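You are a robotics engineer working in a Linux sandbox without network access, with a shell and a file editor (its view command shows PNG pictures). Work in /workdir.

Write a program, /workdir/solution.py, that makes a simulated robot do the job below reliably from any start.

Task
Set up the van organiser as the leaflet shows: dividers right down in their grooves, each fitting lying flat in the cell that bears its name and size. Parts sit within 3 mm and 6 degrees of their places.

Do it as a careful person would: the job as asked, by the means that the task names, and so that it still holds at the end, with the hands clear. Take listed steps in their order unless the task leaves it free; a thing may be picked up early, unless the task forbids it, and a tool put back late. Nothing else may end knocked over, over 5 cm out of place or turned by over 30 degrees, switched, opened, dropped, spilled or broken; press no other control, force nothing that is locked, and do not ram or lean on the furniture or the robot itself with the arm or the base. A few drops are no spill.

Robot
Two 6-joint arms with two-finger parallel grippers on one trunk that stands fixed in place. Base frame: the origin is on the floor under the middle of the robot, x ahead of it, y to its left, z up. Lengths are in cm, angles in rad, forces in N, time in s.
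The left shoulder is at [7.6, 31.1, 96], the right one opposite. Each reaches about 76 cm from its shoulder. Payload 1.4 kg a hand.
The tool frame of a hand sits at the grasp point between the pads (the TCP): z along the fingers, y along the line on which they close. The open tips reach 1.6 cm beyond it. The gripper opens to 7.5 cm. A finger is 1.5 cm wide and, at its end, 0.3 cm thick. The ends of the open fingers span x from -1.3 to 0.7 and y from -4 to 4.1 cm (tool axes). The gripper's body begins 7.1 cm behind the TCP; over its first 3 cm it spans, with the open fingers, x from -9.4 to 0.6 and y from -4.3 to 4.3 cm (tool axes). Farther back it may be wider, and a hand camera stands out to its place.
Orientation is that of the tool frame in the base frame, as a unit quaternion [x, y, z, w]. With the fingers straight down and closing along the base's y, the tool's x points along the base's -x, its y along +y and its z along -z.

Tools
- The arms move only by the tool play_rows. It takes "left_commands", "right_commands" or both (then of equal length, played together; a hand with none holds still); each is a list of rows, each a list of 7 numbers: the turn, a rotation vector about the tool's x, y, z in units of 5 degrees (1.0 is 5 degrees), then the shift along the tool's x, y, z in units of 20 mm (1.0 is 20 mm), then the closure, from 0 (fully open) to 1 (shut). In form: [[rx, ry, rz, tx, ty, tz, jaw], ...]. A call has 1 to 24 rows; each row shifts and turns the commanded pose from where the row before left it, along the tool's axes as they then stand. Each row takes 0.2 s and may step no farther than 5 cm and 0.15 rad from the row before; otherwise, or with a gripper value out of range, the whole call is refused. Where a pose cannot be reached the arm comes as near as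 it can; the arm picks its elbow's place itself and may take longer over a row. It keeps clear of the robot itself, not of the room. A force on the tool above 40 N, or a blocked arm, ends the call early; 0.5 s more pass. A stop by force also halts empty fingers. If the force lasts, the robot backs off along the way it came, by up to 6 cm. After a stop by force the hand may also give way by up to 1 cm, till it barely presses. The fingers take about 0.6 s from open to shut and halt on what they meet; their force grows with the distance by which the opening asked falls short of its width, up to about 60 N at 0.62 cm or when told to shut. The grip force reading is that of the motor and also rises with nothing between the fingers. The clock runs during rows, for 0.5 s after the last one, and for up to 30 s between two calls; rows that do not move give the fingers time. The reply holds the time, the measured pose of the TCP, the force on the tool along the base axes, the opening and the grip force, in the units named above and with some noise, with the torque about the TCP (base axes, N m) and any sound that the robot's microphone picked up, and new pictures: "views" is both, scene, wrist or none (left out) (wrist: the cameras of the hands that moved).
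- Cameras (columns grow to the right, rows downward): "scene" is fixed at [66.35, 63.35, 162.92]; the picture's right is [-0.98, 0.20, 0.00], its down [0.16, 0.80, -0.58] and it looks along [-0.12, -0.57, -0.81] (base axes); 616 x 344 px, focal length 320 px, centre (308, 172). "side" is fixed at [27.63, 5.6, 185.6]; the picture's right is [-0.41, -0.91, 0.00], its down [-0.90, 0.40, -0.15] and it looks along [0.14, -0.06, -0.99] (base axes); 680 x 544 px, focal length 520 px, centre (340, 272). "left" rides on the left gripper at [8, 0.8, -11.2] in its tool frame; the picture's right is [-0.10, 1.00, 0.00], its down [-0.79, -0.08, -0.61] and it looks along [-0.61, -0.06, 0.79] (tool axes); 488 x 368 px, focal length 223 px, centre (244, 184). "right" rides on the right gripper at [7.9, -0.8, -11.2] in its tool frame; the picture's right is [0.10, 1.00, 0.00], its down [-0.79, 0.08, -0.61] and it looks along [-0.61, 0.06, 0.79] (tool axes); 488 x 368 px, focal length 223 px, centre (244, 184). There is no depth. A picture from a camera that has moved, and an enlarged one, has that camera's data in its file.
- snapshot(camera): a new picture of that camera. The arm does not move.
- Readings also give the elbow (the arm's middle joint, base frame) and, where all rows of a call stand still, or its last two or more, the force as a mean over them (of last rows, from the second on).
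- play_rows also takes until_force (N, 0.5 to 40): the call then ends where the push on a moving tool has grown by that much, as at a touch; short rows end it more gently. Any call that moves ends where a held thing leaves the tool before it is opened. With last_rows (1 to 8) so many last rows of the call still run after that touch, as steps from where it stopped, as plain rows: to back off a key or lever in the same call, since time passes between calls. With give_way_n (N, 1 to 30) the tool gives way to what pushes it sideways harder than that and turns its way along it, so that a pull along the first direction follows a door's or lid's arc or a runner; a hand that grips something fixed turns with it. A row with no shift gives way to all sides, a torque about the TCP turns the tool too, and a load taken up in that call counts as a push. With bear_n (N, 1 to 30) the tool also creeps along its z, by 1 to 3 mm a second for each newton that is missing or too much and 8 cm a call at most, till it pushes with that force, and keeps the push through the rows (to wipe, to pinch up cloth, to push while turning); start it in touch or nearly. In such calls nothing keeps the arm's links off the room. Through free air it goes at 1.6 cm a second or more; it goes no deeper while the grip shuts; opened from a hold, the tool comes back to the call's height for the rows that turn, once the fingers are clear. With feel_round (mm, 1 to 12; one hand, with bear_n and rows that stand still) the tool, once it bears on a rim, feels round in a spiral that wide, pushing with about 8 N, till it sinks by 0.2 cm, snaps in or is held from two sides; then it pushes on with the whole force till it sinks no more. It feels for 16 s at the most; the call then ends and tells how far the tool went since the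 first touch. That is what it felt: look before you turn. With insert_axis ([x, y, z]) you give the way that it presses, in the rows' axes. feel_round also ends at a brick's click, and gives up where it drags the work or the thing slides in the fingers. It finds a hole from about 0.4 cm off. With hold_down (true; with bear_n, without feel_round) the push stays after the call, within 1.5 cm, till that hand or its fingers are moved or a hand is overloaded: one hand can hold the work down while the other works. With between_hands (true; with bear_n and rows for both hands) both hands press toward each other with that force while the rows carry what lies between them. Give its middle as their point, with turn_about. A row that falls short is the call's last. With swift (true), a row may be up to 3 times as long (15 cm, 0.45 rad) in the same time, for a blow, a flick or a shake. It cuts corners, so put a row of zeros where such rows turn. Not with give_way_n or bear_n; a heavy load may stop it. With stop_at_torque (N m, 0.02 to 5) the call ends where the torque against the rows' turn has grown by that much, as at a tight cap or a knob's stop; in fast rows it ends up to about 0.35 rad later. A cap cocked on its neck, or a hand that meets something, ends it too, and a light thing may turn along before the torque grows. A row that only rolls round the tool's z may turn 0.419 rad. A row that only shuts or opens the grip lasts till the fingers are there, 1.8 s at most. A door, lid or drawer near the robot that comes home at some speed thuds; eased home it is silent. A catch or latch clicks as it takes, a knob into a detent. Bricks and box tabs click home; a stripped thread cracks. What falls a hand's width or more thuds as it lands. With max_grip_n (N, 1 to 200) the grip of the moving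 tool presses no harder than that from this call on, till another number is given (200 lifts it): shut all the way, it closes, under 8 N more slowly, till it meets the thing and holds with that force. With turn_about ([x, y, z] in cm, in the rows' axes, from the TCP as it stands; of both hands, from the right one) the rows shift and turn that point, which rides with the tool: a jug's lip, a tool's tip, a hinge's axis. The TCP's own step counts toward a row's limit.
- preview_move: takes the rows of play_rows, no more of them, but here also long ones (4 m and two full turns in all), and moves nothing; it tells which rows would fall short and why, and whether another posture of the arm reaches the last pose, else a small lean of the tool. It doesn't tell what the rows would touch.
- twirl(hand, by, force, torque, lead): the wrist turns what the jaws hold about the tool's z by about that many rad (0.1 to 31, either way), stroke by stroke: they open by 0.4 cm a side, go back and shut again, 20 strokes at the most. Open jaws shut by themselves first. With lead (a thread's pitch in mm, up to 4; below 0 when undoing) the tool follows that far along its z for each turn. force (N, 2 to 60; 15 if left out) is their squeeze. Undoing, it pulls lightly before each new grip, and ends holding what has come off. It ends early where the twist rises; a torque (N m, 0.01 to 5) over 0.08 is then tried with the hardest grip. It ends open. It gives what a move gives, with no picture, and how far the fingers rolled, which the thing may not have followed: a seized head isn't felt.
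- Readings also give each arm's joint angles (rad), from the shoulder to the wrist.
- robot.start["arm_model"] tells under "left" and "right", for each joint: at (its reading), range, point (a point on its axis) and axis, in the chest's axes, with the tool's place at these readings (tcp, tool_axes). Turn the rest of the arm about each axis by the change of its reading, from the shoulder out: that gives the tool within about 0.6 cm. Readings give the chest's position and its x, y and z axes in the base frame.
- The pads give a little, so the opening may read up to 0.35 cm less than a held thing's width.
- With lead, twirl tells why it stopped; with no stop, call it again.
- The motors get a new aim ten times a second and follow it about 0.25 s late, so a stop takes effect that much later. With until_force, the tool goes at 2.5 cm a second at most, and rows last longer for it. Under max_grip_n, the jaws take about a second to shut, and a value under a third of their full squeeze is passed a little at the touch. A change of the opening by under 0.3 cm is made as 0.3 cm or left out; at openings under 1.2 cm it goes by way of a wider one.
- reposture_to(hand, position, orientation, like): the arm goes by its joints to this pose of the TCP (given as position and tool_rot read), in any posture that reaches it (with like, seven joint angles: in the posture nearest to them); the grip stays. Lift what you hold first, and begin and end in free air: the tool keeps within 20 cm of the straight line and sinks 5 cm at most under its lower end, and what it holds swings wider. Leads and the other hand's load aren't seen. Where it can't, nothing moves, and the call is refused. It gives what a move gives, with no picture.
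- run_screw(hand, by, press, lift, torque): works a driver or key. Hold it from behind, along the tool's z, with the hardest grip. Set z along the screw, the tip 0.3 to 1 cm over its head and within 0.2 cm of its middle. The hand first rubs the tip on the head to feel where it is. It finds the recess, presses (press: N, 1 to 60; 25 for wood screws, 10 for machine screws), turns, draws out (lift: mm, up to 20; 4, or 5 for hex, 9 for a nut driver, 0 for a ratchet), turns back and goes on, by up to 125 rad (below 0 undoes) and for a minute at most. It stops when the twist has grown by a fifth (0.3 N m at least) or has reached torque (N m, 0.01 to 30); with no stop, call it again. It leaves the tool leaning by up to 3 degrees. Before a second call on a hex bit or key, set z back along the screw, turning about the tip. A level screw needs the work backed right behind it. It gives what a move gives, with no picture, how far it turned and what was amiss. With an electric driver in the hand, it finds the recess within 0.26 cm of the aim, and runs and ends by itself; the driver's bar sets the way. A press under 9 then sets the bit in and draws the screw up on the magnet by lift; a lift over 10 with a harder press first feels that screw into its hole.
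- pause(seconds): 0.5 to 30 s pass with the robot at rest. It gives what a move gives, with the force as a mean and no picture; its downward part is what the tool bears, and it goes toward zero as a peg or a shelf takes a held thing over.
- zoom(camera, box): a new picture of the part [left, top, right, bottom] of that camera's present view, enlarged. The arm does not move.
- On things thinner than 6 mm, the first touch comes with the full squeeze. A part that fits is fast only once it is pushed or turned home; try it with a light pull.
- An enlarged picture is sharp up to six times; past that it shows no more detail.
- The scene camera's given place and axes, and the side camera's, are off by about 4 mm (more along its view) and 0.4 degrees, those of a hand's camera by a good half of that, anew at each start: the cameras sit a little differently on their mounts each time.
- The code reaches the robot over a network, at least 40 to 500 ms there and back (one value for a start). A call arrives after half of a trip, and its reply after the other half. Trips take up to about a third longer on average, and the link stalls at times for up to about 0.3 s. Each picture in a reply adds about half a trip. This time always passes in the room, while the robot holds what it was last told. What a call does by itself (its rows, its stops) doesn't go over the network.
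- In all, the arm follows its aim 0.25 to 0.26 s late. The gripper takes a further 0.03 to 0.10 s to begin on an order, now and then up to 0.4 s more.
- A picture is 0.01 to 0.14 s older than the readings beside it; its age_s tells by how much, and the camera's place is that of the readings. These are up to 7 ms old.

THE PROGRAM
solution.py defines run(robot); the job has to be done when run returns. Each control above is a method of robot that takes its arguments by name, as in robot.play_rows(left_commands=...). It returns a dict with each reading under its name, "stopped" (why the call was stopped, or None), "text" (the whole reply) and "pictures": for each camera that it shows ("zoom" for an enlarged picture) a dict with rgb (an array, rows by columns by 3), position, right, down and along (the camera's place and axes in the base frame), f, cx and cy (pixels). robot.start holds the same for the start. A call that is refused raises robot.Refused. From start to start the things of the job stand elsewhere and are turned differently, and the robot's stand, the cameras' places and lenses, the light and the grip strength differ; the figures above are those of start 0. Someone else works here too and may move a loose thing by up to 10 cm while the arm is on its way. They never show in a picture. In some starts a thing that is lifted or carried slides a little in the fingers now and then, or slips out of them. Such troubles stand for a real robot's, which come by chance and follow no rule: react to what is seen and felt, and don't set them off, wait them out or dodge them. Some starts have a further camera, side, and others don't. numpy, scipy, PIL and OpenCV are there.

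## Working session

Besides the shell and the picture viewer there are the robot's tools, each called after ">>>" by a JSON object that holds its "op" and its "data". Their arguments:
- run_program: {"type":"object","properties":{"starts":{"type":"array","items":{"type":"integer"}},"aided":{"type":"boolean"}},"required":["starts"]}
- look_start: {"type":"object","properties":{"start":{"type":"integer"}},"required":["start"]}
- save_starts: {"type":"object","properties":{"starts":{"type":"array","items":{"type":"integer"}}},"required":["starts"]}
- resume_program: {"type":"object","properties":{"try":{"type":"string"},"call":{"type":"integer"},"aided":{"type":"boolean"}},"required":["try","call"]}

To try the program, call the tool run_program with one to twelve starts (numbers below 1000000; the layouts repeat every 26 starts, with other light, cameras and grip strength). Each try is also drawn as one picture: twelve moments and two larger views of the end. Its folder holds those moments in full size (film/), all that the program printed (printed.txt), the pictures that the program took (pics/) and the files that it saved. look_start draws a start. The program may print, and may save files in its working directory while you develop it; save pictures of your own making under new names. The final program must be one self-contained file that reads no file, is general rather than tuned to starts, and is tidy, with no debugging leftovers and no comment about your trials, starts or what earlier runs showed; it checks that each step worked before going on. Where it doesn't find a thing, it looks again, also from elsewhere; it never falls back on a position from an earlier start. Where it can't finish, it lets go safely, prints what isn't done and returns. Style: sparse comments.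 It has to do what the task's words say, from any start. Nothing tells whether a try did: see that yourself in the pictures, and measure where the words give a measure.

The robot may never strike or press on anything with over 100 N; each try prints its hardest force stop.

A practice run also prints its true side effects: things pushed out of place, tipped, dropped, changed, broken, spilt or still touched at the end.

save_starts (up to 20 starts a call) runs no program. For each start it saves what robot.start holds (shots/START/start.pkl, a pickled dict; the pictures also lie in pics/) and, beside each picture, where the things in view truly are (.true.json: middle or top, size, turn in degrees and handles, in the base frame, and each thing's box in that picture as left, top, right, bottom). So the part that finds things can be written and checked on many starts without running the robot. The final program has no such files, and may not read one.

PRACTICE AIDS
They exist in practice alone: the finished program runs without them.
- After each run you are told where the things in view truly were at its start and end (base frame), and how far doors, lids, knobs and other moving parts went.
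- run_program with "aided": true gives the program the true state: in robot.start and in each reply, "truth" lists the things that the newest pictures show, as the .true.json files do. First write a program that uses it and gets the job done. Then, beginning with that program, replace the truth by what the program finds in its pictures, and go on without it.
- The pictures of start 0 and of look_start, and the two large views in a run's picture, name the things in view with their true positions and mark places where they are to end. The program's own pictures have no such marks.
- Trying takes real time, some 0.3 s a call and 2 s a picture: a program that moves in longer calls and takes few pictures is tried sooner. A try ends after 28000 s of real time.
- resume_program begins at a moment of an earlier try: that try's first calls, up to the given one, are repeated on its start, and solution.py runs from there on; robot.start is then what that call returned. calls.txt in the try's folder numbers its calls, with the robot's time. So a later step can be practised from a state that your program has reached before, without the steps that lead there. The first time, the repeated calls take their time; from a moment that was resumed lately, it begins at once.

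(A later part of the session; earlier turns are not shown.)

```bash
cd /workdir; cat src/c_arm.py src/d_view.py
```

```text
from b_things import *  #DEV

# ---------------------------------------------------------------- one arm

class Calibration:
    """Where the tool truly is for given joint readings, learnt from pictures of the tray."""

    # Base in the tray's frame, camera mount, joint zeros, backlash, sag.
    SPREAD = np.r_[[1.5] * 3, rad([0.4, 0.4, 3]), [0.25] * 3, [rad(0.25)] * 3,
                   [rad(2.5)] * 6, [rad(0.06)] * 6, [rad(0.4)] * 3]
    USUAL = np.r_[np.zeros(18), rad([-0.15, -0.07, -0.01, -0.08, -0.17, -0.13, 0.1, 0.15, 0.4])]

    def __init__(self, side, base, mount):
        self.side, self.base0, self.mount0 = side, base, mount
        self.params = self.USUAL
        self.sights = []
        self.local = None

    @property
    def mount(self):
        return self.mount0 @ twist(self.params[6:12])

    @staticmethod
    def offsets(p, q, lean):
        a = np.sin(np.cumsum(q[..., 1:4], -1) - [0, BEND, 0]) * [0.7, 0.6, 0.3]
        load = np.cumsum(a[..., ::-1], -1)[..., ::-1] - [1.0, 0.7, 0.1]
        return p[..., 12:18] + p[..., 18:24] * lean + (p[..., 24:27] * load) @ np.eye(6)[1:4]

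    def offset(self, q, lean):
        d = self.offsets(self.params, q, lean)
        if self.local:
            d = d + self.local[1] * np.exp(-dot(q - self.local[0], q - self.local[0]) / 0.2)[..., None]
        return d

    def tool(self, q, lean=0):
        return self.base0 @ twist(self.params[:6]) @ forward(q + self.offset(q, lean), self.side)

    def joints(self, T, lean=0):
        q = inverse(inv(self.base0 @ twist(self.params[:6])) @ T, self.side)
        return q - self.offset(q - self.params[12:18], lean)

    def cameras(self, p, q, lean):
        tool = forward(q + self.offsets(p, q, lean), self.side)
        return self.base0 @ twist(p[..., :6]) @ tool @ self.mount0 @ twist(p[..., 6:12])

    def learn(self, q, lean, camera, covariance):
        self.sights.append((q, lean, camera, covariance))
        q, lean, camera, covariance = map(np.array, zip(*self.sights))
        steps = np.r_[np.zeros((1, len(self.SPREAD))), np.diag(self.SPREAD) * 1e-3]
        weight = np.ones(len(q))
        for _ in range(3):
            miss = untwist(inv(camera) @ self.cameras((self.params + steps)[:, None], q, lean))
            J = np.moveaxis(miss[1:] - miss[0], 0, -1) * 1e3
            play = J[..., 12:18] / self.SPREAD[12:18] * rad(0.12)
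            trust = np.linalg.inv(covariance + play @ np.swapaxes(play, 1, 2))
            W = trust * weight[:, None, None]
            H = np.einsum('nia,nij,njb->ab', J, W, J, optimize=True) + np.eye(len(self.SPREAD))
            step = -np.linalg.solve(H, np.einsum('nia,nij,nj->a', J, W, miss[0]) + (self.params - self.USUAL) / self.SPREAD)
            self.params = self.params + step * self.SPREAD
            rest = miss[0] + J @ step
            weight = 1 / (1 + np.einsum('ni,nij,nj->n', rest, trust, rest) / 30)
        pull = trust[-1] @ rest[-1]
        self.local = q[-1], -rad(0.12) * play[-1].T @ pull
        return pull


class Arm:
    """Moves in joint space and leads each joint by as much as its friction holds it back."""

    def __init__(self, robot, name, base):
        self.robot, self.name = robot, name
        self.side = 1 if name == 'left' else -1
        self.closure = 0.0
        self.load, self.grip, self.astray = None, None, False
        self.lag = rad([[-0.3, -2.1, -0.9, -1.3, -1.1, -0.9], [0.3, 1.4, 0.9, 1.15, 1.1, 0.9]])
        self.lean = np.zeros(6)
        self.q = None
        self.read(robot.start)
        self.aim = self.q
        mount = inv(forward(self.q, self.side)) @ camera_pose(robot.start['pictures'][name])
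        self.model = Calibration(self.side, base, mount)

    def read(self, reply):
        R = Rotation.from_quat(reply[self.name + '_tool_rot']).as_matrix()
        q = inverse(frame(R, reply[self.name + '_position']), self.side)
        if self.q is not None:
            self.lean = np.clip(self.lean + (q - self.q) / rad(0.25), -1, 1)
        self.q, self.width, self.reply = q, reply[self.name + '_gripper_width'], reply

    @property
    def tool(self):
        return self.model.tool(self.q, self.lean)

    @property
    def shoulder(self):
        return apply(self.model.base0, np.array([[6, 30 * self.side, 96]]))[0]

    @property
    def holding(self):
        return self.load is not None and self.width > 0.06

    def solids(self):
        """The hand and the forearm."""
        tool, half = self.tool, self.width / 2
        boxes = [[[x0, -half - y, z0], [x1, half + y, z1]] for x0, x1, y, z0, z1 in HAND_BOXES]
        wrist = apply(tool, np.array([[-4.4, 0, -16.6]]))[0]
        elbow = apply(self.model.base0, np.array([self.reply[self.name + '_elbow']]))[0]
        x = unit(elbow - wrist)
        y = unit(np.cross(EZ, x))
        forearm = Solid(frame(np.c_[x, y, np.cross(x, y)], (wrist + elbow) / 2), (norm(elbow - wrist) / 2, 6, 6), True)
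        return [forearm] + [Solid.upright(box).placed(tool) for box in (*boxes, *BODY_BOXES)]

    def balls(self):
        """The hand and its load, in the tool's frame."""
        if not self.load:
            return hand_balls(max(self.width, 7.5 * (1 - self.closure)), self.side)
        load = self.load.balls
        return np.r_[hand_balls(self.width, self.side), np.c_[apply(self.grip, load[:, :3]), load[:, 3]]]

    def joints(self, T):
        return self.model.joints(T, self.lean)

    def take(self, part, grip):
        self.load, self.grip = part, grip
        self.carry()

    def carry(self):
        if self.load:
            self.load.pose = self.tool @ self.grip

    def send(self, aims, rest=1, **options):
        """Plays rows through the given joint aims."""
        rows, marks, pose = [], [], forward(self.aim, self.side)
        for aim in np.clip(np.reshape(aims, (-1, 6)), LIMITS[:, 0] + 0.004, LIMITS[:, 1] - 0.004):
            far, turn = gap(pose, forward(aim, self.side))
            count = int(max(far / 4.2, turn / 0.13)) + 1
            marks += list(np.linspace(self.aim, aim, count + 1)[1:])
            for goal in forward(np.array(marks[-count:]), self.side):
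                d = untwist(inv(pose) @ goal)
                rows.append([*map(float, np.r_[np.degrees(d[3:]) / 5, d[:3] / 2]), self.closure])
                pose = goal
            self.aim = aim
        rows += [[0.0] * 6 + [self.closure]] * rest
        marks += [self.aim] * rest
        for i in range(0, len(rows), 24):
            reply = self.robot.play_rows(**{self.name + '_commands': rows[i:i + 24]}, **options)
            self.read(reply)
            self.carry()
            mark, short = marks[i:i + 24][-1], any('out of reach' in key for key in reply)
            if reply['stopped'] or short: dbg('STOP', self.name, reply['stopped'], repr(reply['text'][:900]), self.q, mark)  #DBG
            if reply['stopped'] or short:
                self.reset(self.q + self.lag.mean(0))
                if reply['stopped'] or (len(rows) > rest and np.abs(mark - self.q).max() > 0.1):
                    raise Trouble('the arm was stopped')
            if self.load and not self.holding:
                dbg('LOST', self.name, repr(reply['text'][:900]))  #DBG
                self.aim = mark
                raise Trouble(f'the {self.load.name} has slipped out')

    def reset(self, aim):
        """Rows count from the pose last commanded, so after a stop that pose is set anew."""
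        pose = forward(aim, self.side)
        try:
            self.read(self.robot.reposture_to(hand=self.name, position=pose[:3, 3].tolist(), like=np.insert(aim, 2, 0).tolist(),
                                              orientation=Rotation.from_matrix(pose[:3, :3]).as_quat().tolist()))
            self.astray = False
        except self.robot.Refused as refusal:
            dbg('REFUSED', refusal)  #DBG
            self.astray = True
        self.aim = aim

    def follow(self, path, free=True, **options):
        """Goes through the joint readings in path, one to a row."""
        path = np.vstack([self.q, path])
        middle, half = self.lag.mean(0), (self.lag[1] - self.lag[0]) / 2
        push = np.clip((self.aim - self.q - middle) / half, -1, 1)
        aims = []
        for a, b in zip(path, path[1:]):
            new = np.clip(push + (b - a) / rad(0.06), -1, 1)
            if not aims and np.abs(new - push).max() > 0.5:
                aims.append(a + middle + half * np.clip(new, np.minimum(push, -0.7), np.maximum(push, 0.7)))
            push = new
            aims.append(b + middle + half * push)
        self.send(aims, **options)
        if free:
            lag = self.aim - self.q
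            for k, sign in enumerate((-1, 1)):
                went = (sign * (self.q - path[0]) > rad(0.4)) & (sign * push > 0.99)
                self.lag[k] += 0.4 * went * np.clip(lag - self.lag[k], -rad(1), rad(1))

    def line(self, goal, step=1.0, **options):
        start = self.tool
        far, turn = gap(start, goal)
        count = int(max(far, turn * 20) / step) + 1
        self.follow(self.joints(between(start, goal, np.arange(1, count + 1) / count)), **options)

    def swing(self, q, **options):
        far, turn = gap(forward(self.q, self.side), forward(q, self.side))
        count = int(max(far / 2.6, turn / 0.09, np.abs(q - self.q).max() / 0.1)) + 3
        t = (1 - np.cos(np.pi * np.arange(1, count + 1) / count)) / 2
        self.follow(self.q + t[:, None] * (q - self.q), **options)
        if self.astray:
            self.reset(self.aim)

    def open_to(self, width, rest=2, **options):
        self.closure = float(np.clip(1 - width / 7.5, 0, 1))
        self.send([], rest, **options)

    def nudge(self, goal, point, slack):
        """One small correction of the tool's point towards goal, by as few joints as will do.

        slack is the error that does not matter: along x, y, z and about them. Returns the error that was left.
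        """
        poses = self.model.tool(self.q + np.r_[np.zeros((1, 6)), np.eye(6) * 1e-4], self.lean)
        miss = np.c_[apply(goal, point[None]) - apply(poses, point[None])[:, 0],
                     rotvec(goal[:3, :3] @ np.swapaxes(poses[:, :3, :3], 1, 2))] / slack
        if np.abs(miss[0]).max() < 1:
            return True
        if norm(miss[0, :3] * slack[:3]) > 1.2 or norm(miss[0, 3:] * slack[3:]) > 0.1:
            raise Trouble('the hand met something')
        J = (miss[0] - miss[1:]).T / 1e-4
        sets = np.array(list(itertools.product((0, 1), repeat=6))[1:])
        A = J * sets[:, None]
        At = np.swapaxes(A, 1, 2)
        dq = np.linalg.solve(At @ A + np.eye(6) * 100, (At @ miss[0])[..., None])[..., 0]
        scatter = ((J * rad(0.17)) ** 2).sum(0)
        cost = ((miss[0] - dq @ J.T) ** 2).sum(1) + sets @ (0.6 * scatter + 0.03)
        cost += 1e3 * (joint_room(self.q + dq) < 0.005)
        best = cost.argmin()
        dq, used = dq[best], sets[best] > 0
        band = self.lag.mean(0) + np.outer([-0.4, 0.4], self.lag[1] - self.lag[0])
        lag = np.where(used, dq + np.where(dq > 0, self.lag[1], self.lag[0]), np.clip(self.aim - self.q, *band))
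        stuck = used & (np.sign(dq) * (self.aim - self.q - lag) > -rad(0.1))
        lag = np.where(stuck, self.aim - self.q + np.sign(dq) * rad(0.12), lag)
        self.send([self.q + lag], 0)
        return False

    def settle(self, goal, point=np.zeros(3), slack=(0.1, 0.1, 0.15, 0.03, 0.03, 0.02), tries=10):
        return any(self.nudge(goal, point, np.array(slack)) for _ in range(tries))


def camera_pose(picture):
    U, _, V = np.linalg.svd(np.c_[picture['right'], picture['down'], picture['along']])
    return frame(U @ V, picture['position'])

from c_arm import *  #DEV

# ---------------------------------------------------------------- pictures

def sample(image, uv):
    """Interpolated values of an image at any array of pixel places."""
    places = (np.clip(uv, -9, 9000).reshape(-1, 2) - 0.5).astype(np.float32)
    padded = np.r_[places, np.zeros((1000 - len(places) % 1000, 2), np.float32)].reshape(-1, 1000, 2)
    values = cv2.remap(image, padded, None, cv2.INTER_LINEAR, borderMode=cv2.BORDER_REPLICATE)
    return values.reshape(-1, *image.shape[2:])[:len(places)].reshape(uv.shape[:-1] + image.shape[2:])


def paint(mask, uv, value=1):
    hull = cv2.convexHull(np.round(np.clip(uv - 0.5, -4000, 4000) * 8).astype(np.int32))
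    cv2.fillConvexPoly(mask, hull, value, shift=3)


class View:
    """A picture, the pose of its camera and the pixels that the robot's own hand covers."""

    def __init__(self, picture, pose, mount=None, width=0.0, tray=np.eye(4)):
        self.rgb = picture['rgb'].astype(np.float32)
        self.f, self.centre = picture['f'], np.array([picture['cx'], picture['cy']])
        self.size = np.array(self.rgb.shape[1::-1])
        self.pose, self.mount, self.tray = pose, mount, tray
        self.screens = []  # solids that are in the way in this view alone
        self.covered = np.zeros(self.rgb.shape[:2], np.float32)
        if mount is not None:
            for side in (1, -1):
                corners = finger_corners(width, side)
                for part in zip(corners, corners[1:]):
                    paint(self.covered, self.project(np.vstack(part), mount))
            body = np.array(list(itertools.product((-10, 1.6), (-5.5, 5.5), (-6.6, -9))))
            paint(self.covered, self.project(body, mount))
            self.covered[int(max(0, self.centre[1] + 0.42 * self.f)):] = 1
            grow = int(self.f * 0.015) * 2 + 1
            self.covered = cv2.dilate(self.covered, np.ones((grow, grow)))

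    @property
    def eye(self):
        return self.pose[:3, 3]

    def project(self, points, pose=None):
        local = apply(inv(self.pose if pose is None else pose), points)
        return local[..., :2] / np.maximum(local[..., 2:], 0.5) * self.f + self.centre

    def shows(self, points, border=3):
        uv = self.project(points)
        inside = ((uv > border) & (uv < self.size - border)).all(-1) & ((points - self.eye) @ self.pose[:3, 2] > 2)
        return inside & (sample(self.covered, uv) < 0.1)

    def rays(self):
        u, v = np.meshgrid(*[(np.arange(n) + 0.5 - c) / self.f for n, c in zip(self.size, self.centre)])
        return np.stack([u, v, 0 * u + 1], -1) @ self.pose[:3, :3].T

    def ground(self, z):
        """Where each pixel's ray meets the level z."""
        return self.eye[:2] + self.rays[..., :2] * (z - self.eye[2]) / np.minimum(self.rays[..., 2:], -1e-3)

    def tint(self):
        """Log of red and of blue over green."""
        level = np.log(cv2.GaussianBlur(self.rgb, (0, 0), max(0.6, self.f / 600)) + 2)
        return level[..., ::2] - level[..., 1:2]

    def grounds(self):
        """For wood, table and tray: how far each pixel lies outside it, and its tint there in this light."""
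        top, foot, rim = self.ground(0), self.ground(TABLE[1, 2]), self.ground(RIM)
        outer = np.outer((-1, 1), (HALF_X, HALF_Y))
        tray = np.minimum(*[box_distance((xy - self.tray[:2, 3]) @ self.tray[:2, :2], outer) for xy in (top, rim)])
        board = np.minimum(box_distance(top, BOARD[:, :2]), box_distance(foot, BOARD[:, :2]))
        outside = np.maximum(board, -tray), np.maximum(-board, box_distance(foot, BENCH)), tray
        few = np.s_[2::4, 2::4]
        tint, behind = self.tint[few], (foot[few][..., 0] > 16) & (np.abs(foot[few][..., 1]) < 36)
        zones = [(d[few] < -0.4) & (self.covered[few] < 0.1) for d in outside]
        usual = np.array([[0.16, -0.29], [-0.1, -0.14], [-0.19, 0.24]])
        pure = [tint[zone & ~behind & (norm(tint - c, axis=-1) < 0.16)] for zone, c in zip(zones, usual)]
        share = np.array([len(p) / behind.size for p in pure])
        found = np.array([np.median(p, 0) if len(p) else c for p, c in zip(pure, usual)])
        cast = (share * [1, 1, 0.2]) @ (found - usual) / (share @ [1, 1, 0.2] + 0.005)
        blur = 0.4 * self.f / max(self.eye[2], 5)
        tints = []
        for zone, c, near in zip(zones, np.where(share[:, None] > 0.04, found, usual + cast), (0.06, 0.045, 0.12)):
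            local = c
            for _ in range(4):
                w = np.float32(zone & (norm(tint - local, axis=-1) < near))[..., None]
                total = cv2.GaussianBlur(np.dstack([w * tint, w]), (0, 0), blur)
                wide = ((w * tint).sum((0, 1)) + 30 * c) / (w.sum() + 30)
                local = (total[..., :2] + 0.02 * wide) / (total[..., 2:] + 0.02)
            tints.append(cv2.resize(np.float32(local), tuple(map(int, self.size))))
        return outside, tints

    def grey(self):
        """From 1 where a pixel is grey to -1 where it is the ground that should be there; 0 where that is unknown."""
        outside, (wood, green, blue) = self.grounds
        unlike = [((self.tint - wood) @ [-0.4, 0.92] - 0.06) / 0.04,
                  ((self.tint - green) @ [0.93, 0.36] - 0.045) / 0.03,
                  ((self.tint - blue) @ [0.5, -0.87] - 0.17) / 0.08]
        grey = np.min([np.where(d < 0.5, u, 1) for d, u in zip(outside, unlike)], 0)
        grey = np.minimum(grey, (self.tint[..., 1] - wood[..., 1] + 0.15) / 0.05).clip(-1, 1)
        known = (box_distance(self.ground(TABLE[1, 2]), BENCH) < -0.3) & (self.covered < 0.1)
        return np.float32(grey * known)

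    def yellow(self):
        """From 1 where a pixel has the dividers' colour to -1 where it hasn't; 0 where the hand covers it."""
        yellow = np.minimum(-0.75 - self.tint[..., 1], self.tint[..., 0] - 0.05) / 0.1
        return np.float32(yellow.clip(-1, 1) * (self.covered < 0.1))

    def blueness(self):
        rgb = cv2.GaussianBlur(self.rgb, (0, 0), 0.7)
        blue = rgb[..., 2] - rgb[..., 0] > 0.2 * rgb[..., 2] + 3
        return 2 * cv2.morphologyEx(blue.astype(np.float32), cv2.MORPH_CLOSE, np.ones((3, 3))) - 1


def hidden_by(solids, points, eye, margin=0.04):
    """Whether the box round any of the solids hides each point."""
    if not solids:
        return np.zeros(len(points), bool)
    back, half = inv(np.array([s.pose for s in solids])), np.array([s.half for s in solids])[:, None] + margin
    start = apply(back, points)
    way = apply(back, eye[None]) - start
    way = np.where(np.abs(way) < 1e-9, 1e-9, way)
    a, b = (-half - start) / way, (half - start) / way
    enter, leave = np.minimum(a, b).max(-1), np.maximum(a, b).min(-1)
    return ((leave > enter) & (leave > 0) & (enter < 1)).any(0)


def profiles(image, uv, normal, steps, length=1.5):
    """Pixel values along each normal, averaged along the edge."""
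    along = normal[:, ::-1] * [1, -1]
    return sample(image, uv[:, None, None] + steps[:, None, None] * normal[:, None, None]
                  + np.linspace(-length, length, 4)[:, None] * along[:, None, None]).mean(2)


def best_peak(response, gate, steps, reach):
    """The place and the strength of the best peak near the middle of each row."""
    inner = response[:, 1:-1]
    peaks = (inner >= response[:, :-2]) & (inner > response[:, 2:])
    score = np.where(peaks, gate[:, 1:-1], 0) * np.exp(-0.5 * (steps[1:-1] / reach) ** 2)
    i, k = np.arange(len(score)), score.argmax(1) + 1
    a, b, c = response[i, k - 1], response[i, k], response[i, k + 1]
    return steps[k] + (steps[1] - steps[0]) * np.clip((a - c) / (2 * (a - 2 * b + c) - 1e-9), -1, 1), score.max(1)


# ---------------------------------------------------------------- the tray in a picture

def tray_lines():
    """Points on the printed outlines (kind 0), the rim (1) and the foot (2), with direction and outward side."""
    rows = []

    def add(a, b, kind, out=(0, 0, 0)):
        a, b = np.array(a, float), np.array(b, float)
        count = int(norm(b - a) / (0.5 if kind else 0.35))
        rows.extend(np.r_[a + (b - a) * (i + 0.5) / count, unit(b - a), out, kind] for i in range(count))

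    for row, (y, half), s in itertools.product((1, -1), CELLS.values(), (1, -1)):
        x, y, z = row * ROW, row * y, FLOOR + 0.02
        add((x + s * 3.974, y - half + 0.35, z), (x + s * 3.974, y + half - 0.35, z), 0)
        add((x - 3.62, y + s * half, z), (x + 3.62, y + s * half, z), 0)
    for s, (z, kind) in itertools.product((1, -1), ((RIM - 0.015, 1), (0.04, 2))):
        add((s * HALF_X, -HALF_Y, z), (s * HALF_X, HALF_Y, z), kind, (s, 0, 0))
        add((-HALF_X, s * HALF_Y, z), (HALF_X, s * HALF_Y, z), kind, (0, s, 0))
    rows = np.array(rows)
    return rows[:, :3], rows[:, 3:6], rows[:, 6:9], rows[:, 9]


TRAY_POINTS, TRAY_ALONG, TRAY_OUT, TRAY_KIND = tray_lines()


def tray_outline(eye):
    facing = dot(unit(eye - TRAY_POINTS), TRAY_OUT)
    return ((TRAY_KIND == 1) & (facing < -0.02)) | ((TRAY_KIND == 2) & (facing > 0.02))


def rough_tray(views, middle):
    """The pose of the best blue rectangle at the height of that point and within reach of it."""
    x, y = np.meshgrid(middle[0] + np.arange(-45, 45, 0.5), middle[1] + np.arange(-65, 65, 0.5), indexing='ij')
    points = np.stack([x, y, 0 * x + middle[2] + RIM / 2], -1)
    seen = [v.shows(points) * (1 if v.mount is None else 0.3) for v in views]
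    blue = sum(w * sample(v.blueness(), v.project(points)) for v, w in zip(views, seen)) / (sum(seen) + 0.1)
    best = (-1, None)
    for yaw in rad(np.arange(-44, 45, 2)):
        u, v = np.meshgrid(*[np.arange(-28, 28.1, 0.5)] * 2, indexing='ij')
        out = box_distance(np.stack([u, v], -1) @ rot(EZ * yaw)[:2, :2], np.outer((-1, 1), (HALF_X, HALF_Y)))
        kernel = np.where(out < 0, 1.0, -1.0 * (out < 5))
        match = cv2.filter2D(blue, -1, kernel / np.abs(kernel).sum(), borderType=cv2.BORDER_CONSTANT)
        i = np.unravel_index(match.argmax(), match.shape)
        if match[i] > best[0]:
            best = match[i], flat(x[i], y[i], middle[2], yaw)
    return best[1]


def search_tray(view, start, rng):
    """A pose of the camera, some centimetres and degrees from start, from which the tray's outline fits roughly."""
    blue = cv2.GaussianBlur(view.blueness() * (1 - view.covered), (0, 0), 2)
    blue[[0, -1]], blue[:, [0, -1]] = 0, 0
    edge = tray_outline(start[:3, 3])
    points = np.r_[(TRAY_POINTS - 0.7 * TRAY_OUT)[edge], (TRAY_POINTS + 0.7 * TRAY_OUT)[edge]]
    sign = np.repeat([1, -1], edge.sum())
    spread = np.r_[1.2, 1.2, 1.0, 0.07, 0.07, 0.07]
    mean, covariance = np.zeros(6), np.diag(spread ** 2)
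    for _ in range(10):
        guesses = rng.multivariate_normal(mean, covariance, 1000)
        score = sample(blue, view.project(points, start @ twist(guesses))) @ sign
        elite = guesses[np.argsort(1.5 * dot(guesses, guesses / spread ** 2) - score)[:80]]
        mean, covariance = elite.mean(0), np.cov(elite.T) * 1.4
    return start @ twist(mean)


class TrayFit(collections.namedtuple('TrayFit', 'pose covariance met printed all_met all_lines', defaults=(None, 0, 0, 0, 0))):
    """A pose of the camera, and how many points of the printed lines, and of all lines, were met and in view."""

    @property
    def score(self):
        return 3 * self.met - 2 * self.printed + 0.5 * (2 * self.all_met - self.all_lines)

    @property
    def good(self):
        return self.met > max(30, 0.68 * self.printed) and self.all_met > 0.65 * self.all_lines

    @property
    def firm(self):
        return self.met > max(90, 0.82 * self.printed)

    @property
    def missing(self):
        return self.all_lines > 100 and self.all_met < (0.55 if self.printed > 120 else 0.2) * self.all_lines


def fit_tray(view, start, solids):
    """Refines a pose of the camera on the tray's lines."""
    bright = view.rgb @ np.float32([0.7, 0.3, 0])
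    warm = view.rgb @ np.float32([1, 0, -1])
    view.pose = start
    for reach in (7, 4, 2, 2):
        use = np.where(TRAY_KIND == 0, ~hidden_by(TRAY[:-1], TRAY_POINTS, view.eye, 0.15), tray_outline(view.eye))
        use &= view.shows(TRAY_POINTS, 4) & ~hidden_by(solids, TRAY_POINTS + 0.05 * EZ, view.eye, 0.15)
        use &= unit(view.eye - TRAY_POINTS)[:, 2] > np.where(TRAY_KIND == 0, 0.42, 0.15)
        if use.sum() < 40:
            return TrayFit(start)
        points, printed = TRAY_POINTS[use], TRAY_KIND[use] == 0
        uv = view.project(points)
        normal = unit(view.project(points + 0.01 * TRAY_ALONG[use]) - uv)[:, ::-1] * [-1, 1]
        normal *= np.where(dot(view.project(points + 0.01 * TRAY_OUT[use]) - uv, normal) < 0, -1, 1)[:, None]
        w = int(max(3, round(0.24 * view.f / np.median(norm(points - view.eye, axis=1)))))
        steps = np.arange(-2 * reach - w - 1, 2 * reach + w + 2) * 0.5
        a = gaussian_filter1d(profiles(bright, uv, normal, steps), w / 3)
        b = gaussian_filter1d(profiles(warm, uv, normal, steps), 1.2)
        rise = b[:, w + 2:len(steps) - w + 2] - b[:, w - 2:len(steps) - w - 2]
        line = a[:, w:-w] - (a[:, :-2 * w] + a[:, 2 * w:]) / 2
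        gate = a[:, w:-w] - np.maximum(a[:, :-2 * w], a[:, 2 * w:])
        shift, strength = best_peak(np.where(printed[:, None], line, rise), np.where(printed[:, None], gate, rise),
                                    steps[w:-w], reach)
        found = uv + shift[:, None] * normal
        for _ in range(4):
            local = apply(inv(view.pose), points)
            miss = dot(found - view.project(points), normal)
            g = view.f / local[:, 2:] * np.c_[normal, -dot(normal, local[:, :2]) / local[:, 2]]
            J = np.c_[-g, np.cross(g, local)]
            weight = (strength > 8) * np.where(printed, 1, 0.5) / (1 + (miss / (0.2 * reach)) ** 2) ** 2
            H = J.T @ (J * weight[:, None]) + np.diag([1, 1, 1, 300, 300, 300])
            view.pose = view.pose @ twist(np.linalg.solve(H, J.T @ (weight * miss)))
    met = (strength > 8) & (np.abs(miss) < 0.5)
    covariance = 0.6 * np.linalg.inv(H) + np.diag([0.01] * 3 + [0.0005] * 3) ** 2
    return TrayFit(view.pose, covariance, met[printed].sum(), printed.sum(), met.sum(), len(met))


def best_tray_fit(view, solids, rng, search):
    """The printed lines come in pairs, so a fit that leaves many out is also tried one line further, and from afar."""
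    guess = view.pose
    best = first = fit_tray(view, guess, solids)
    for shift in (1.47, -1.47, 0, 0, 0):
        doubtful = best.met < 0.88 * best.printed and best.printed > (30 if shift else 80)
        if doubtful or (not shift and not best.good and (search or first.missing)):
            start = moved(first.pose, shift * EY) if shift else search_tray(view, guess, rng)
            fit = fit_tray(view, start, solids)
            if fit.good and (fit.score > best.score + 15 or not best.good) and (fit.firm or search or shift):
                best = fit
    return best
```

```bash
cd /workdir; cat src/e_find.py src/f_plan.py
```

```text
from d_view import *  #DEV

# ---------------------------------------------------------------- finding things

CELL = 0.25
MAP_X, MAP_Y = np.meshgrid(np.arange(-26, 40, CELL), np.arange(-60, 54, CELL), indexing='ij')


def ground_height(x, y):
    xy = np.stack([x, y], -1)
    board = TABLE[1, 2] * np.clip(box_distance(xy, BOARD[:, :2]) / 3 + 0.3, 0, 1)
    return np.where((np.abs(x) < HALF_X) & (np.abs(y) < HALF_Y), FLOOR, board)


def from_above(views, images, z):
    """The images' mean on the map, at height z; near and steep views count most."""
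    points = np.stack([MAP_X, MAP_Y, 0 * MAP_X + z], -1)
    total, count = 0, 0
    for view, image in zip(views, images):
        way = view.eye - points
        value = sample(image, view.project(points))
        weight = view.shows(points) * (value != 0) * (unit(way)[..., 2] ** 2 * 30 / norm(way, axis=-1)) ** 2
        total, count = total + weight * value, count + weight
    return np.float32(total / (count + 0.01))


def stencil(solids, size):
    """The solids round the origin, seen from above on the map's grid."""
    x, y = np.meshgrid(*[np.arange(-size, size + 0.01, CELL)] * 2, indexing='ij')
    points = np.c_[x.ravel(), y.ravel(), 0 * x.ravel()]
    return np.min([s.distance(points) for s in solids], 0).reshape(x.shape)


def best_match(image, kernels):
    """For each cell of the map, the best response to any of the kernels, and which that is."""
    responses = np.array([cv2.filter2D(image, -1, k * CELL ** 2, borderType=cv2.BORDER_CONSTANT) for k in kernels])
    return responses.max(0), responses.argmax(0)


def find_leaflet(views):
    """The pose of the middle of the leaflet's front foot, or None."""
    image = from_above(views, [v.grey for v in views], TABLE[1, 2])
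    yaws, kernels = rad(np.arange(-16, 17, 1.0)), []
    for yaw in yaws:
        u, v = np.meshgrid(np.arange(-11, 11.01, CELL), np.arange(-26, 26.01, CELL), indexing='ij')
        d = box_distance(np.stack([u, v], -1) @ rot(EZ * yaw)[:2, :2], np.array([[0, -21.5], [30, 21.5]]))
        kernels.append(np.where(d < 0, 1.0, -1.0) * (np.abs(d) < 1.2) * (u * np.cos(yaw) + v * np.sin(yaw) < 4))
    score, which = best_match(image, kernels)
    i = np.unravel_index(np.where(MAP_X > BOARD[1, 0], score, -1).argmax(), score.shape)
    dbg('leaflet', score[i], MAP_X[i], MAP_Y[i], np.degrees(yaws[which[i]]))  #DBG
    return flat(MAP_X[i], MAP_Y[i], TABLE[1, 2], yaws[which[i]]) if score[i] > 40 else None


def leaflet_solids(foot):
    lean = rad(20)
    face = foot @ frame(rot(EY * lean)) @ flat(1.2, 0, 15.5)
    return [Solid(face, (1.5, 21.9, 16)), Solid(foot @ flat(13, 0, 5), (9, 21.9, 5))]


def silhouette(view, solids):
    mask = np.zeros(view.covered.shape, np.float32)
    for solid in solids:
        points = solid.outline()
        depth = (points - view.eye) @ view.pose[:3, 2] - 3
        front, back = points[depth > 0], points[depth <= 0]
        share = depth[depth > 0, None] / (depth[depth > 0, None] - depth[depth <= 0])
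        if len(front):
            cut = front[:, None] + share[..., None] * (back - front[:, None])
            paint(mask, view.project(np.r_[front, cut.reshape(-1, 3)]))
    return mask


def edges_in_view(view, edges, others):
    points, along, out, kind = edges
    use = view.shows(points)
    near = [s for s in others if s.bounds[1, 2] > points[:, 2].min() and box_distance(points.mean(0), s.bounds) < 14]
    use &= ~hidden_by(near + view.screens, points, view.eye)
    points, uv = points[use], view.project(points[use])
    normal = unit(view.project(points + 0.01 * along[use]) - uv)[:, ::-1] * [-1, 1]
    normal *= np.where(dot(view.project(points + 0.01 * out[use]) - uv, normal) < 0, -1, 1)[:, None]
    return points, uv, normal, kind[use]


def by_colour(view, part, uv, normal, kind, reach):
    """Where along each normal the part's colour ends, in pixels, and how sure that is."""
    steps = np.linspace(-reach, reach, 25)
    total = np.cumsum(profiles(part.colour(view), uv, normal, steps, 1.0), 1) / 12
    top = total.max(1)
    sure = np.minimum(top, top - total[:, -1]).clip(0, 0.3) / 0.3
    return steps[total.argmax(1)] + reach / 24, (kind == 0) * sure


def by_contrast(view, part, uv, normal, kind, reach):
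    """Where along each normal the sharpest edge or dark line lies, in pixels, and how sure that is."""
    steps = np.arange(-int(2 * reach) - 5, int(2 * reach) + 6) * 0.5
    level = gaussian_filter1d(np.log(profiles(view.rgb, uv, normal, steps, 3.0) + 8), 1.3, axis=1)
    bright = level.mean(-1)
    step = level[:, 6:-2] - level[:, 2:-6]
    step = np.abs(step.mean(-1)) + 1.5 * norm(step - step.mean(-1, keepdims=True), axis=-1)
    line = (bright[:, :-8] + bright[:, 8:]) / 2 - bright[:, 4:-4]
    dark = np.minimum(bright[:, :-8], bright[:, 8:]) - bright[:, 4:-4]
    is_line = (kind == 2)[:, None]
    shift, strength = best_peak(np.where(is_line, line, step), np.where(is_line, 2 * dark, step), steps[4:-4], reach)
    return shift, (strength / 0.1).clip(0, 1) ** 2


def by_hue(view, part, uv, normal, kind, reach):
    """Where along each normal the yellow falls off, in pixels, and how sure that is."""
    steps = np.arange(-int(2 * reach) - 5, int(2 * reach) + 6) * 0.5
    rgb = gaussian_filter1d(profiles(view.rgb, uv, normal, steps, 1.5), 1.3, axis=1)
    level = rgb @ [0.15, 0.5, -1] / (rgb.mean((1, 2))[:, None] + 20)
    bright = np.log(rgb[..., :2].sum(-1) + 10)
    fall = np.where(kind[:, None] == 0, level[:, 2:-6] - level[:, 6:-2], np.abs(bright[:, 2:-6] - bright[:, 6:-2]))
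    inside = np.maximum(*[sample(view.yellow, uv[:, None] + (steps[4:-4, None] - d) * normal[:, None]) for d in (1, 2)])
    shift, strength = best_peak(fall, fall * (inside > -0.9), steps[4:-4], reach)
    return shift, (strength / 0.12).clip(0, 1) ** 2


def fit_part(part, pose, views, others, stages, spread, axes=np.eye(4)):
    """Moves a part's pose till its edges meet those in the views. Returns it and the share of the edges met.

    stages are pairs of a way to find edges and how far it looks.
    spread is the doubt of the pose given, along and about the axes, which ride with the part.
    """
    def misfit(view, local, found, normal, sure, scale):
        seen = apply(inv(view.pose) @ held, local)
        g = view.f / scale / seen[:, 2:] * np.c_[normal, -dot(normal, seen[:, :2]) / seen[:, 2]]
        g = g @ view.pose[:3, :3].T @ held[:3, :3]
        miss = dot(found - view.project(apply(held, local)), normal) / scale
        return np.c_[g, np.cross(local, g)], miss, sure, 0 * miss + 0.3 / scale

    start, back, share = pose @ axes, inv(axes), 0.0
    held = start
    for measure, reach in stages:
        sights = []
        for view in views:
            points, uv, normal, kind = edges_in_view(view, part.edges(held @ back, view.eye), others)
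            if len(points) >= 12:
                scale = view.f / ((points - view.eye) @ view.pose[:3, 2]).mean()
                shift, sure = measure(view, part, uv, normal, kind, max(reach * scale, 1.5))
                sights.append((view, apply(inv(held), points), uv + shift[:, None] * normal, normal, sure, scale))
        if not sights:
            return held @ back, 0.0
        for _ in range(4):
            J, miss, sure, blur = map(np.concatenate, zip(*[misfit(*sight) for sight in sights]))
            weight = sure / (1 + (miss / (0.4 * reach)) ** 2) ** 2 / (0.6 * reach + blur) ** 2
            H = J.T @ (J * weight[:, None]) + np.diag(1 / spread ** 2)
            held = held @ twist(np.linalg.solve(H, J.T @ (weight * miss) - untwist(inv(start) @ held) / spread ** 2))
        share = (sure * (np.abs(miss) < 0.35 * reach)).sum() / max(len(miss), 25)
    pose = held @ back
    return pose, (share + yellowness(pose, views, others)) / 2 if part.kind == 'divider' else share


def yellowness(pose, views, others):
    """The share of a divider's top edge, or of its face, that has its colour."""
    top = np.linspace([-4.3, 0, 1.8], [4.3, 0, 1.8], 20)
    shares = []
    for view, points in itertools.product(views, (apply(pose, top), apply(pose, Divider.points))):
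        seen = view.shows(points) & ~hidden_by(others + view.screens, points, view.eye)
        shares.append((seen & (sample(view.yellow, view.project(points)) > -0.5)).sum() / max(seen.sum(), 8))
    return np.reshape(shares, (-1, 2)).max(1).mean()


def bevels_below(pose, views):
    """Whether more is missing of the two corners at a divider's -z than of those at its +z."""
    inward, total = np.arange(-0.25, 0.9, 0.02), 0
    for view, x, z in itertools.product(views, (1, -1), (1, -1)):
        u, v = np.meshgrid(x * (Divider.HALF[0] - inward), z * (Divider.HALF[2] - inward))
        points = apply(pose, np.stack([u, 0 * u, v], -1))
        patch = (sample(view.yellow, view.project(points)) + 1) / 2
        if view.shows(points).all() and patch[-12:, -12:].mean() > 0.8 and patch[:4, :4].mean() < 0.2:
            total -= z * np.clip((np.outer(patch[:, -12:].mean(1), patch[-12:].mean(0)) - patch).sum() * 0.02 ** 2, 0, 0.04) - z * 0.015
    dbg('    bevels', total)  #DBG
    return total > 0


def best_fit(fits):
    return max(fits, key=lambda fit: fit[1])


ROUGH = [(by_colour, reach) for reach in (1.1, 1.0, 0.8, 0.6, 0.5)]
FINE = [(by_contrast, reach) for reach in (0.35, 0.3, 0.2, 0.15, 0.1)]
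YELLOW = [(by_hue, reach) for reach in (1.0, 0.7, 0.5, 0.3, 0.2, 0.12, 0.1)]
SLID = np.array([1.5, 1.5, 0.03, 0.02, 0.02, 0.4])
LYING = np.array([0.5, 0.5, 0.005, 0.001, 0.001, 0.1])
NUDGED = np.array([0.6, 0.6, 0.06, 0.02, 0.02, 0.15])
LOOSE = np.array([1.5, 1.5, 0.4, 0.2, 0.2, 0.4])
GRIPPED = np.array([0.3, 0.1, 0.3, 0.05, 0.15, 0.04])
SWUNG = np.array([1.2, 0.2, 1.2, 0.1, 0.6, 0.1])
TOPPLED = np.array([0.5, 0.8, 0.8, 0.15, 0.15, 0.15])
EDGE_ON = np.array([0.08, 0.4, 0.08, 0.03, 0.008, 0.03])
FACE_ON = np.array([0.4, 0.02, 0.4, 0.005, 0.08, 0.005])
IN_PLANE = np.array([1.0, 0.02, 1.0, 0.005, 0.25, 0.003])


def cover(part, pose, views, others):
    """The share of the part's outline that has its colour, less the share that hasn't, and how well it was seen."""
    total, count = 0, 1e-6
    solids = part.solids(pose)
    near = [s for s in others if s.bounds[1, 2] > pose[2, 3] and box_distance(pose[:3, 3], s.bounds) < 12]
    for view in views:
        mask = silhouette(view, solids)
        way = view.eye - pose[:3, 3]
        front = [s for s in near if dot(np.clip(pose[:3, 3], *s.bounds)[:2] - pose[:2, 3], way[:2]) > 0]
        image = part.colour(view) * (1 - silhouette(view, front))
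        uv = view.project(np.vstack([s.outline() for s in solids]))
        seen = (mask * (image != 0)).sum() / (mask.sum() + 1)
        weight = (seen * ((uv > 0) & (uv < view.size)).all(1).mean()) ** 6 * unit(way)[2] ** 2 * (30 / norm(way)) ** 2
        total, count = total + weight * (mask * image).sum() / (seen * mask.sum() + 1), count + weight
    return total / count, count


def find_fittings(parts, views, others):
    """Poses for those of the parts that show in the views and are none of the other solids."""
    thin = [np.ones((int(0.45 * v.f / v.eye[2]) + 1,) * 2) for v in views]
    standing = [s for s in others if s.bounds[1, 2] > 0.6]
    images = [cv2.morphologyEx(v.grey, cv2.MORPH_OPEN, k) * (1 - silhouette(v, standing)) for v, k in zip(views, thin)]
    ground = ground_height(MAP_X, MAP_Y)
    image = from_above(views, images, ground + 1.1) - 0.1
    yaws = rad(np.arange(0, 360, 12))
    matches = []
    for part in parts:
        shapes = [stencil(part.solids(flat(0, 0, 0, yaw) @ flat(*-part.middle)), 5.5) for yaw in yaws]
        matches.append(best_match(image, [np.float32(d < -0.1) for d in shapes]))
    peak = np.max([score / area(part) ** 0.5 for part, (score, _) in zip(parts, matches)], 0)
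    spots, scores, taken = [], [], []
    while len(spots) < len(parts) + 4 and peak.max() > 0.4:
        i = np.unravel_index(peak.argmax(), peak.shape)
        apart = np.hypot(MAP_X - MAP_X[i], MAP_Y - MAP_Y[i])
        near = best_views(views, np.array([MAP_X[i], MAP_Y[i], 1.0]), 3)
        poses, worth = [], []
        for part, (score, which) in zip(parts, matches):
            j = np.unravel_index(np.where(apart < 2.6, score, -99).argmax(), score.shape)
            pose = flat(MAP_X[j], MAP_Y[j], ground[j] + part.radius, yaws[which[j]]) @ flat(*-part.middle)
            share = 0
            if score[j] / area(part) ** 0.5 > 0.55 * peak[i]:
                fits = [fit_part(part, pose, [v], standing, ROUGH, SLID)[0] for v in near]
                covers = np.array([cover(part, p, [v], standing) for p, v in zip(fits, near)]).reshape(-1, 2)
                share = covers[:, 0] @ covers[:, 1] / (covers[:, 1].sum() + 0.003)
                pose = fits[covers[:, 1].argmax()] if fits else pose
            poses.append(pose)
            worth.append((share - 0.05) * area(part))
        k = np.argmax(worth)
        middle = apply(poses[k], parts[k].middle[None])[0]
        if clearance(taken, poses[k][None], parts[k].balls)[0] > -1.2:
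            taken += parts[k].solids(poses[k])
            spots.append((middle, poses))
            scores.append(worth)
        cells = np.c_[MAP_X[apart < 9], MAP_Y[apart < 9], 0 * apart[apart < 9] + middle[2]]
        peak[apart < 9] *= np.min([s.distance(cells) for s in parts[k].solids(poses[k])], 0) > 1.2
        peak[apart < 3] = 0
    scores = np.reshape(scores, (-1, len(parts)))
    dbg('spots', np.c_[np.reshape([m for m, _ in spots], (-1, 3)), scores].round(1))  #DBG
    return {parts[k]: spots[i][1][k] for i, k in zip(*linear_sum_assignment(-scores.clip(0))) if scores[i, k] > 0}


def best_views(views, point, count):
    ring = point + 4.0 * radial(np.arange(8) * np.pi / 4)[0]
    worth = np.array([v.shows(ring).mean() ** 4 * unit(v.eye - point)[2] ** 2 / norm(v.eye - point) ** 2 for v in views])
    return [views[i] for i in np.argsort(-worth)[:count] if worth[i] > 0.1 * worth.max()]


def refine(part, pose, view, others, tray):
    """The exact pose of a fitting that lies about there, perhaps aslant, and the share of its edges that were met."""
    def fit(start, stages=ROUGH[2:] + FINE, spread=LOOSE):
        return fit_part(part, start, [view], others, stages, spread)

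    best = fit(pose)
    middle = apply(pose, part.middle[None])[0]
    for axis in radial(np.arange(6) * np.pi / 3)[0]:
        if best[1] < 0.78:
            tilted = frame(rot(axis * 0.35), middle + 0.3 * EZ * (middle[2] < 0.7)) @ flat(*-middle) @ pose
            beside = laid_flat(part, moved(pose, 1.3 * axis), tray)
            best = best_fit([best, fit(tilted), fit(beside, ROUGH[1:] + FINE, SLID)])
    best = best_fit([best, fit(best[0], FINE)])
    level = laid_flat(part, best[0], tray)
    if abs(level[2, 3] - best[0][2, 3]) < 0.5 and gap(level, part.upright(best[0]))[1] < 0.08:
        lying = fit(level, FINE, LYING)
        return lying if lying[1] > best[1] - 0.08 else best
    return best


def laid_flat(part, pose, tray):
    """The pose of a fitting that lies flat on whatever is under it."""
    pose = part.upright(pose)
    middle = apply(pose, part.middle[None])[0]
    height = TABLE[1, 2] * (box_distance(middle[:2], BOARD[:, :2]) > 0)
    if (np.abs(apply(inv(tray), middle[None])[0, :2]) < (HALF_X, HALF_Y)).all():
        height = FLOOR
    return flat(*middle[:2], height + part.radius, np.arctan2(pose[1, 0], pose[0, 0])) @ flat(*-part.middle)


def find_stray(part, views, alike, others, rng):
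    """The pose of a part that may lie anyhow, or None. alike are the solids that might be taken for it."""
    def evidence(points):
        shown = np.array([view.shows(points) for view in views])
        values = np.array([sample(image, view.project(points)) for view, image in zip(views, images)])
        return np.float32((shown * values).sum(0) / (shown.sum(0) + 1))

    def score(poses):
        cells = np.round((apply(poses, part.points - part.middle) - corner) / 0.25).astype(int)
        return volume[tuple(np.clip(cells, 0, np.array(volume.shape) - 1).T)].mean(0)

    images = []
    for view in views:
        thin = np.ones((int(0.4 * view.f / view.eye[2]) + 1,) * 2)
        image = cv2.morphologyEx(part.colour(view), cv2.MORPH_OPEN, thin) if part.kind != 'divider' else part.colour(view)
        image = np.maximum(image, 0.7 * silhouette(view, [s for s in others if s.bounds[1, 2] > 0.6]) - 1)
        images.append(np.where(cv2.dilate(silhouette(view, alike), thin) > 0, np.minimum(image, 0), image))
    x, y, z = np.meshgrid(MAP_X[::2, 0], MAP_Y[0, ::2], np.arange(-1, 7.1, 0.6), indexing='ij')
    rough = gaussian_filter(evidence(np.stack([x, y, z], -1)).clip(0) ** 2, (3, 3, 1.5), mode='constant')
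    best = 0.25, None
    for _ in range(4):
        i = np.unravel_index(rough.argmax(), rough.shape)
        peak = np.array([x[i], y[i], z[i]])
        rough[np.hypot(x - x[i], y - y[i]) < 5] = 0
        corner = np.r_[peak[:2] - 8, -1.75]
        cells = corner + np.moveaxis(np.indices((65, 65, 52)), 0, -1) * 0.25
        near = [s for s in others if box_distance(peak, s.bounds) < 9]
        inside = np.min([s.distance(cells.reshape(-1, 3)) for s in near], 0).reshape(cells.shape[:3]) < -0.15
        volume = gaussian_filter(np.where(inside, -1, evidence(cells)), 0.6)
        poses = frame(Rotation.from_quat(rng.normal(size=(20000, 4))).as_matrix(), peak + rng.normal(0, 1.2, (20000, 3)))
        poses = poses[np.argsort(-score(poses))[:240]]
        for size in np.geomspace(0.7, 0.08, 14):
            steps = twist(rng.normal(0, size, (16, len(poses), 6)) * [1, 1, 1, 0.3, 0.3, 0.3] * (np.arange(16) > 0)[:, None, None])
            scores = score((poses @ steps).reshape(-1, 4, 4)).reshape(16, -1)
            poses = (poses @ steps[scores.argmax(0), np.arange(len(poses))])[np.argsort(-scores.max(0))[:int(0.8 * len(poses))]]
        dbg('    stray', part.name, peak, scores.max(), poses[0, :3, 3])  #DBG
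        if scores.max() > best[0]:
            best = scores.max(), part.upright(poses[0] @ flat(*-part.middle))
    return best[1]


def area(part):
    return 2 * part.radius * (len(part.arms) * part.reach - (len(part.arms) - 2) * part.radius)

from b_things import *  #DEV

# ---------------------------------------------------------------- planning

LIFT = 5.0


def grasp_costs(arm, grasps, pose, solids, spare=0.05):
    """The cost of each grasp on a part at this pose; infinite where the hand can't be there."""
    tools = pose @ grasps.pose
    back = moved(tools, 2.0 * grasps.away @ pose[:3, :3].T)
    room = joint_room(arm.joints(tools))
    cost = np.full(len(tools), np.inf)
    ok = np.nonzero(room > spare)[0]
    if len(ok):
        room[ok] = np.minimum(room[ok], joint_room(arm.joints(moved(tools[ok], EZ * (LIFT + 0.5)))))
        ok = ok[room[ok] > spare]
        free = clearance(solids, tools[ok], hand_balls(grasps.width[ok] + PLAY, arm.side), 1.0)
        ok, free = ok[free > 0], free[free > 0]
        free = np.minimum(free, clearance(solids, back[ok], hand_balls(grasps.width[ok] + PLAY, arm.side), 1.0))
        cost[ok] = np.where(free > 0, 5 * np.exp(-np.abs(free) / 0.2) + 3 * np.exp(-room[ok] / 0.09), np.inf)
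    return cost


class Move:
    def __init__(self, cost=np.inf, arm=None, grasp=None, place=None):
        self.cost, self.arm, self.grasp, self.place = cost, arm, grasp, place


def cheapest(cost, count):
    best = np.argsort(cost)[:count]
    return best[np.isfinite(np.take(cost, best))]


def plan_move(arms, part, target, solids, stages, direct, avoid):
    """The next move of a part: to its target if one grasp will do, else to the best of the stages on the way."""
    g = part.grasps
    first = {arm: g.cost + avoid(arm, g) + grasp_costs(arm, g, part.pose, solids) for arm in arms}
    last = {arm: g.cost + grasp_costs(arm, g, target, solids) for arm in arms}
    best = Move()
    for arm, turn in itertools.product(arms * direct, part.turns):
        i = cheapest(first[arm], 8000 // len(part.turns))
        cost = first[arm][i] + grasp_costs(arm, g[i], target @ turn, solids)
        if len(i) and cost.min() < best.cost:
            best = Move(cost.min(), arm, g[i[cost.argmin()]], target @ turn)
    if best.cost < 4.5:
        return best
    picks = {arm: varied(g, first[arm]) for arm in arms}
    puts = {arm: varied(g, last[arm]) for arm in arms}
    for stage in stages:
        def options(choice, costs):
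            for arm, turn in itertools.product(arms, part.turns):
                i = choice[arm]
                if len(i):
                    cost = costs[arm][i] + grasp_costs(arm, g[i], stage @ turn, solids)
                    yield Move(cost.min(), arm, g[i[cost.argmin()]], stage @ turn)

        move = min(options(picks, first), key=lambda m: m.cost, default=Move())
        if move.cost + 2 < best.cost:
            move.cost += 1 + min([30] + [m.cost for m in options(puts, last)])
            best = min(best, move, key=lambda m: m.cost)
    return best


def add_grasps(arms, part, solids, rng):
    """More grasps for a fitting that is hard to get at."""
    for _ in range(14):
        g = part.sample_grasps(rng)
        part.grasps += g[np.isfinite([grasp_costs(arm, g, part.pose, solids) for arm in arms]).any(0)][:150]


def varied(grasps, cost, count=40):
    """Cheap grasps that differ from one another."""
    chosen, cost = [], cost.copy()
    while len(chosen) < count and np.isfinite(cost.min()):
        i = cost.argmin()
        chosen.append(i)
        unlike = norm(grasps.pose[:, :3, :3] - grasps.pose[i, :3, :3], axis=(1, 2))
        cost += 1.5 * np.exp(-unlike / 0.4)
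        cost[i] = np.inf
    return np.array(chosen, int)


def free_places(part, solids, arms, tray, rng, count=70):
    """Places where a fitting can lie for a while, those that both hands reach well first."""
    x, y = grid(np.arange(-14.5, 8, 1.0), np.arange(-38, 39, 1.0))
    outside = (np.abs(x) > HALF_X + 2) | (np.abs(y) > HALF_Y + 2)
    spots = np.c_[x, y, 0 * x][outside]
    cells = apply(tray, np.array([[-ROW, -y, FLOOR] for y, _ in CELLS.values()]))
    spots = np.r_[spots[rng.integers(len(spots), size=1500)], np.repeat(cells, 25, 0)]
    R = rot(np.outer(rng.integers(24, size=len(spots)) * np.pi / 12, EZ))
    poses = frame(R, spots + EZ * part.radius - R @ part.middle)
    standing = [s for s in solids if s.bounds[1, 2] > FLOOR + 0.05]
    room = clearance(standing, poses, part.balls)
    poses = poses[(room > 0.6) & (poses[:, 0, 3] > BOARD[0, 0] + (6 if part.kind == 'coupling' else 1.8))]
    far = np.max([norm(poses[:, :2, 3] - arm.shoulder[:2], axis=1) for arm in arms], 0)
    near = np.min([norm(poses[:, :2, 3] - arm.shoulder[:2], axis=1) for arm in arms], 0)
    order = np.argsort(np.where(np.arange(len(far)) % 3, far, near + 15) + rng.normal(0, 4, len(far)))
    return poses[order[:count]]


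def plan_handover(giver, taker, solids, rng, count=6000):
    """Joints at which one hand holds a divider upright in the air, within easy reach of the other."""
    yaw, tilt = rng.normal(0, 0.5, count) + np.pi * rng.integers(2, size=count), rng.normal(0, 0.25, count)
    R = rot(np.outer(yaw, EZ)) @ rot(np.outer(tilt, EX))
    poses = frame(R, rng.uniform((-13, -22, 11), (2, 22, 19), (count, 3)))
    tools = poses @ inv(giver.grip)
    q = giver.joints(tools)
    reach = np.max([joint_room(taker.joints(poses @ frame(tool_turn(flip, 0.25), 5 * EZ))) for flip in (0, np.pi)], 0)
    cost = 4 * np.exp(-joint_room(q) / 0.2) + 4 * np.exp(-reach / 0.2) + 4 * tilt ** 2 + 0.08 * poses[:, 2, 3]
    cost += 2 * giver.side * tools[:, 1, 2]
    ok = cheapest(np.where(np.minimum(joint_room(q), reach) > 0.1, cost, np.inf), 500)
    ok = ok[clearance(solids, tools[ok], hand_balls(7.5, giver.side), 3.0) > 2.5] if len(ok) else ok
    return q[ok[0]] if len(ok) else None


def viewpoint(arm, point, distance, solids, unlike=(), side_wanted=EZ):
    """Joints from which the camera looks at a point, if possible from another side than the eyes in unlike."""
    slant, side, roll, ahead = grid(rad(np.arange(4, 62, 8)), rad(np.arange(0, 360, 30)), rad(np.arange(0, 360, 20)),
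                                    (0.25, 0.42))
    way = np.c_[np.sin(slant) * np.cos(side), np.sin(slant) * np.sin(side), np.cos(slant)]
    R = rot(np.cross(EZ, way) * (slant / np.sin(slant))[:, None]) @ rot(np.outer(roll, EZ)) @ DOWN
    tools = frame(R @ rot(np.outer(-ahead, EX)), point + distance * way) @ inv(arm.model.mount)
    q = arm.joints(tools)
    cost = 6 * (1 - way @ side_wanted) + 0.1 * norm(q - arm.q, axis=1) + 0.6 * (1 + tools[:, 2, 2]) - ahead + 0.1 * q[:, 5] ** 2
    cost += sum(1.5 * np.exp(-(norm(way - unit(eye - point), axis=1) / 0.4) ** 2) for eye in unlike)
    ok = cheapest(np.where(joint_room(q) > 0.08, cost, np.inf), 900)
    ok = ok[clearance(solids, tools[ok], hand_balls(7.5, arm.side), 3.0) > 2.9] if len(ok) else ok
    return q[ok[0]] if len(ok) else None


def route(arm, goal, solids):
    """Joint poses by way of which the hand and its load get to the goal, with the more room the farther from the ends."""
    def spare(stops):
        path = arm.model.tool(np.vstack([np.linspace(a, b, 40) for a, b in zip([arm.q, *stops], stops)]))
        room = clearance(solids, path, arm.balls(), 2.5)
        way = np.r_[0, np.cumsum(norm(np.diff(path[:, :3, 3], axis=0), axis=1))]
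        wanted = np.minimum(room[0] + 0.12 * way, room[-1] + 0.12 * (way[-1] - way)).clip(None, 2.5) - 0.25
        return (room - wanted).min() - 9 * (room.min() < min(room[0] - 0.25, room[-1] - 0.25, 0.3))

    best = spare([goal]), [goal]
    tools = arm.model.tool(np.array([arm.q, goal]))
    for up, back in ((3, 0), (6, 0), (4, 6), (8, 6), (10, 0), (10, 12), (5, 14), (14, 8)):
        if best[0] > 0:
            break
        inward = unit((arm.shoulder - tools[:, :3, 3]) * [1, 1, 0])
        via = np.clip(arm.joints(moved(tools, EZ * up + back * inward)), LIMITS[:, 0] + 0.08, LIMITS[:, 1] - 0.08)
        for stops in ([via[0], goal], [via[1], goal], [*via, goal]):
            least = spare(stops)
            if least > min(best[0] + 0.05, 0) and best[0] <= 0:
                best = least, stops
    if best[0] < -0.3: dbg('TIGHT route', best[0], tools[:, :3, 3].ravel())  #DBG
    if best[0] < -9:
        raise Trouble('no free way for the hand')
    return best[1]
```

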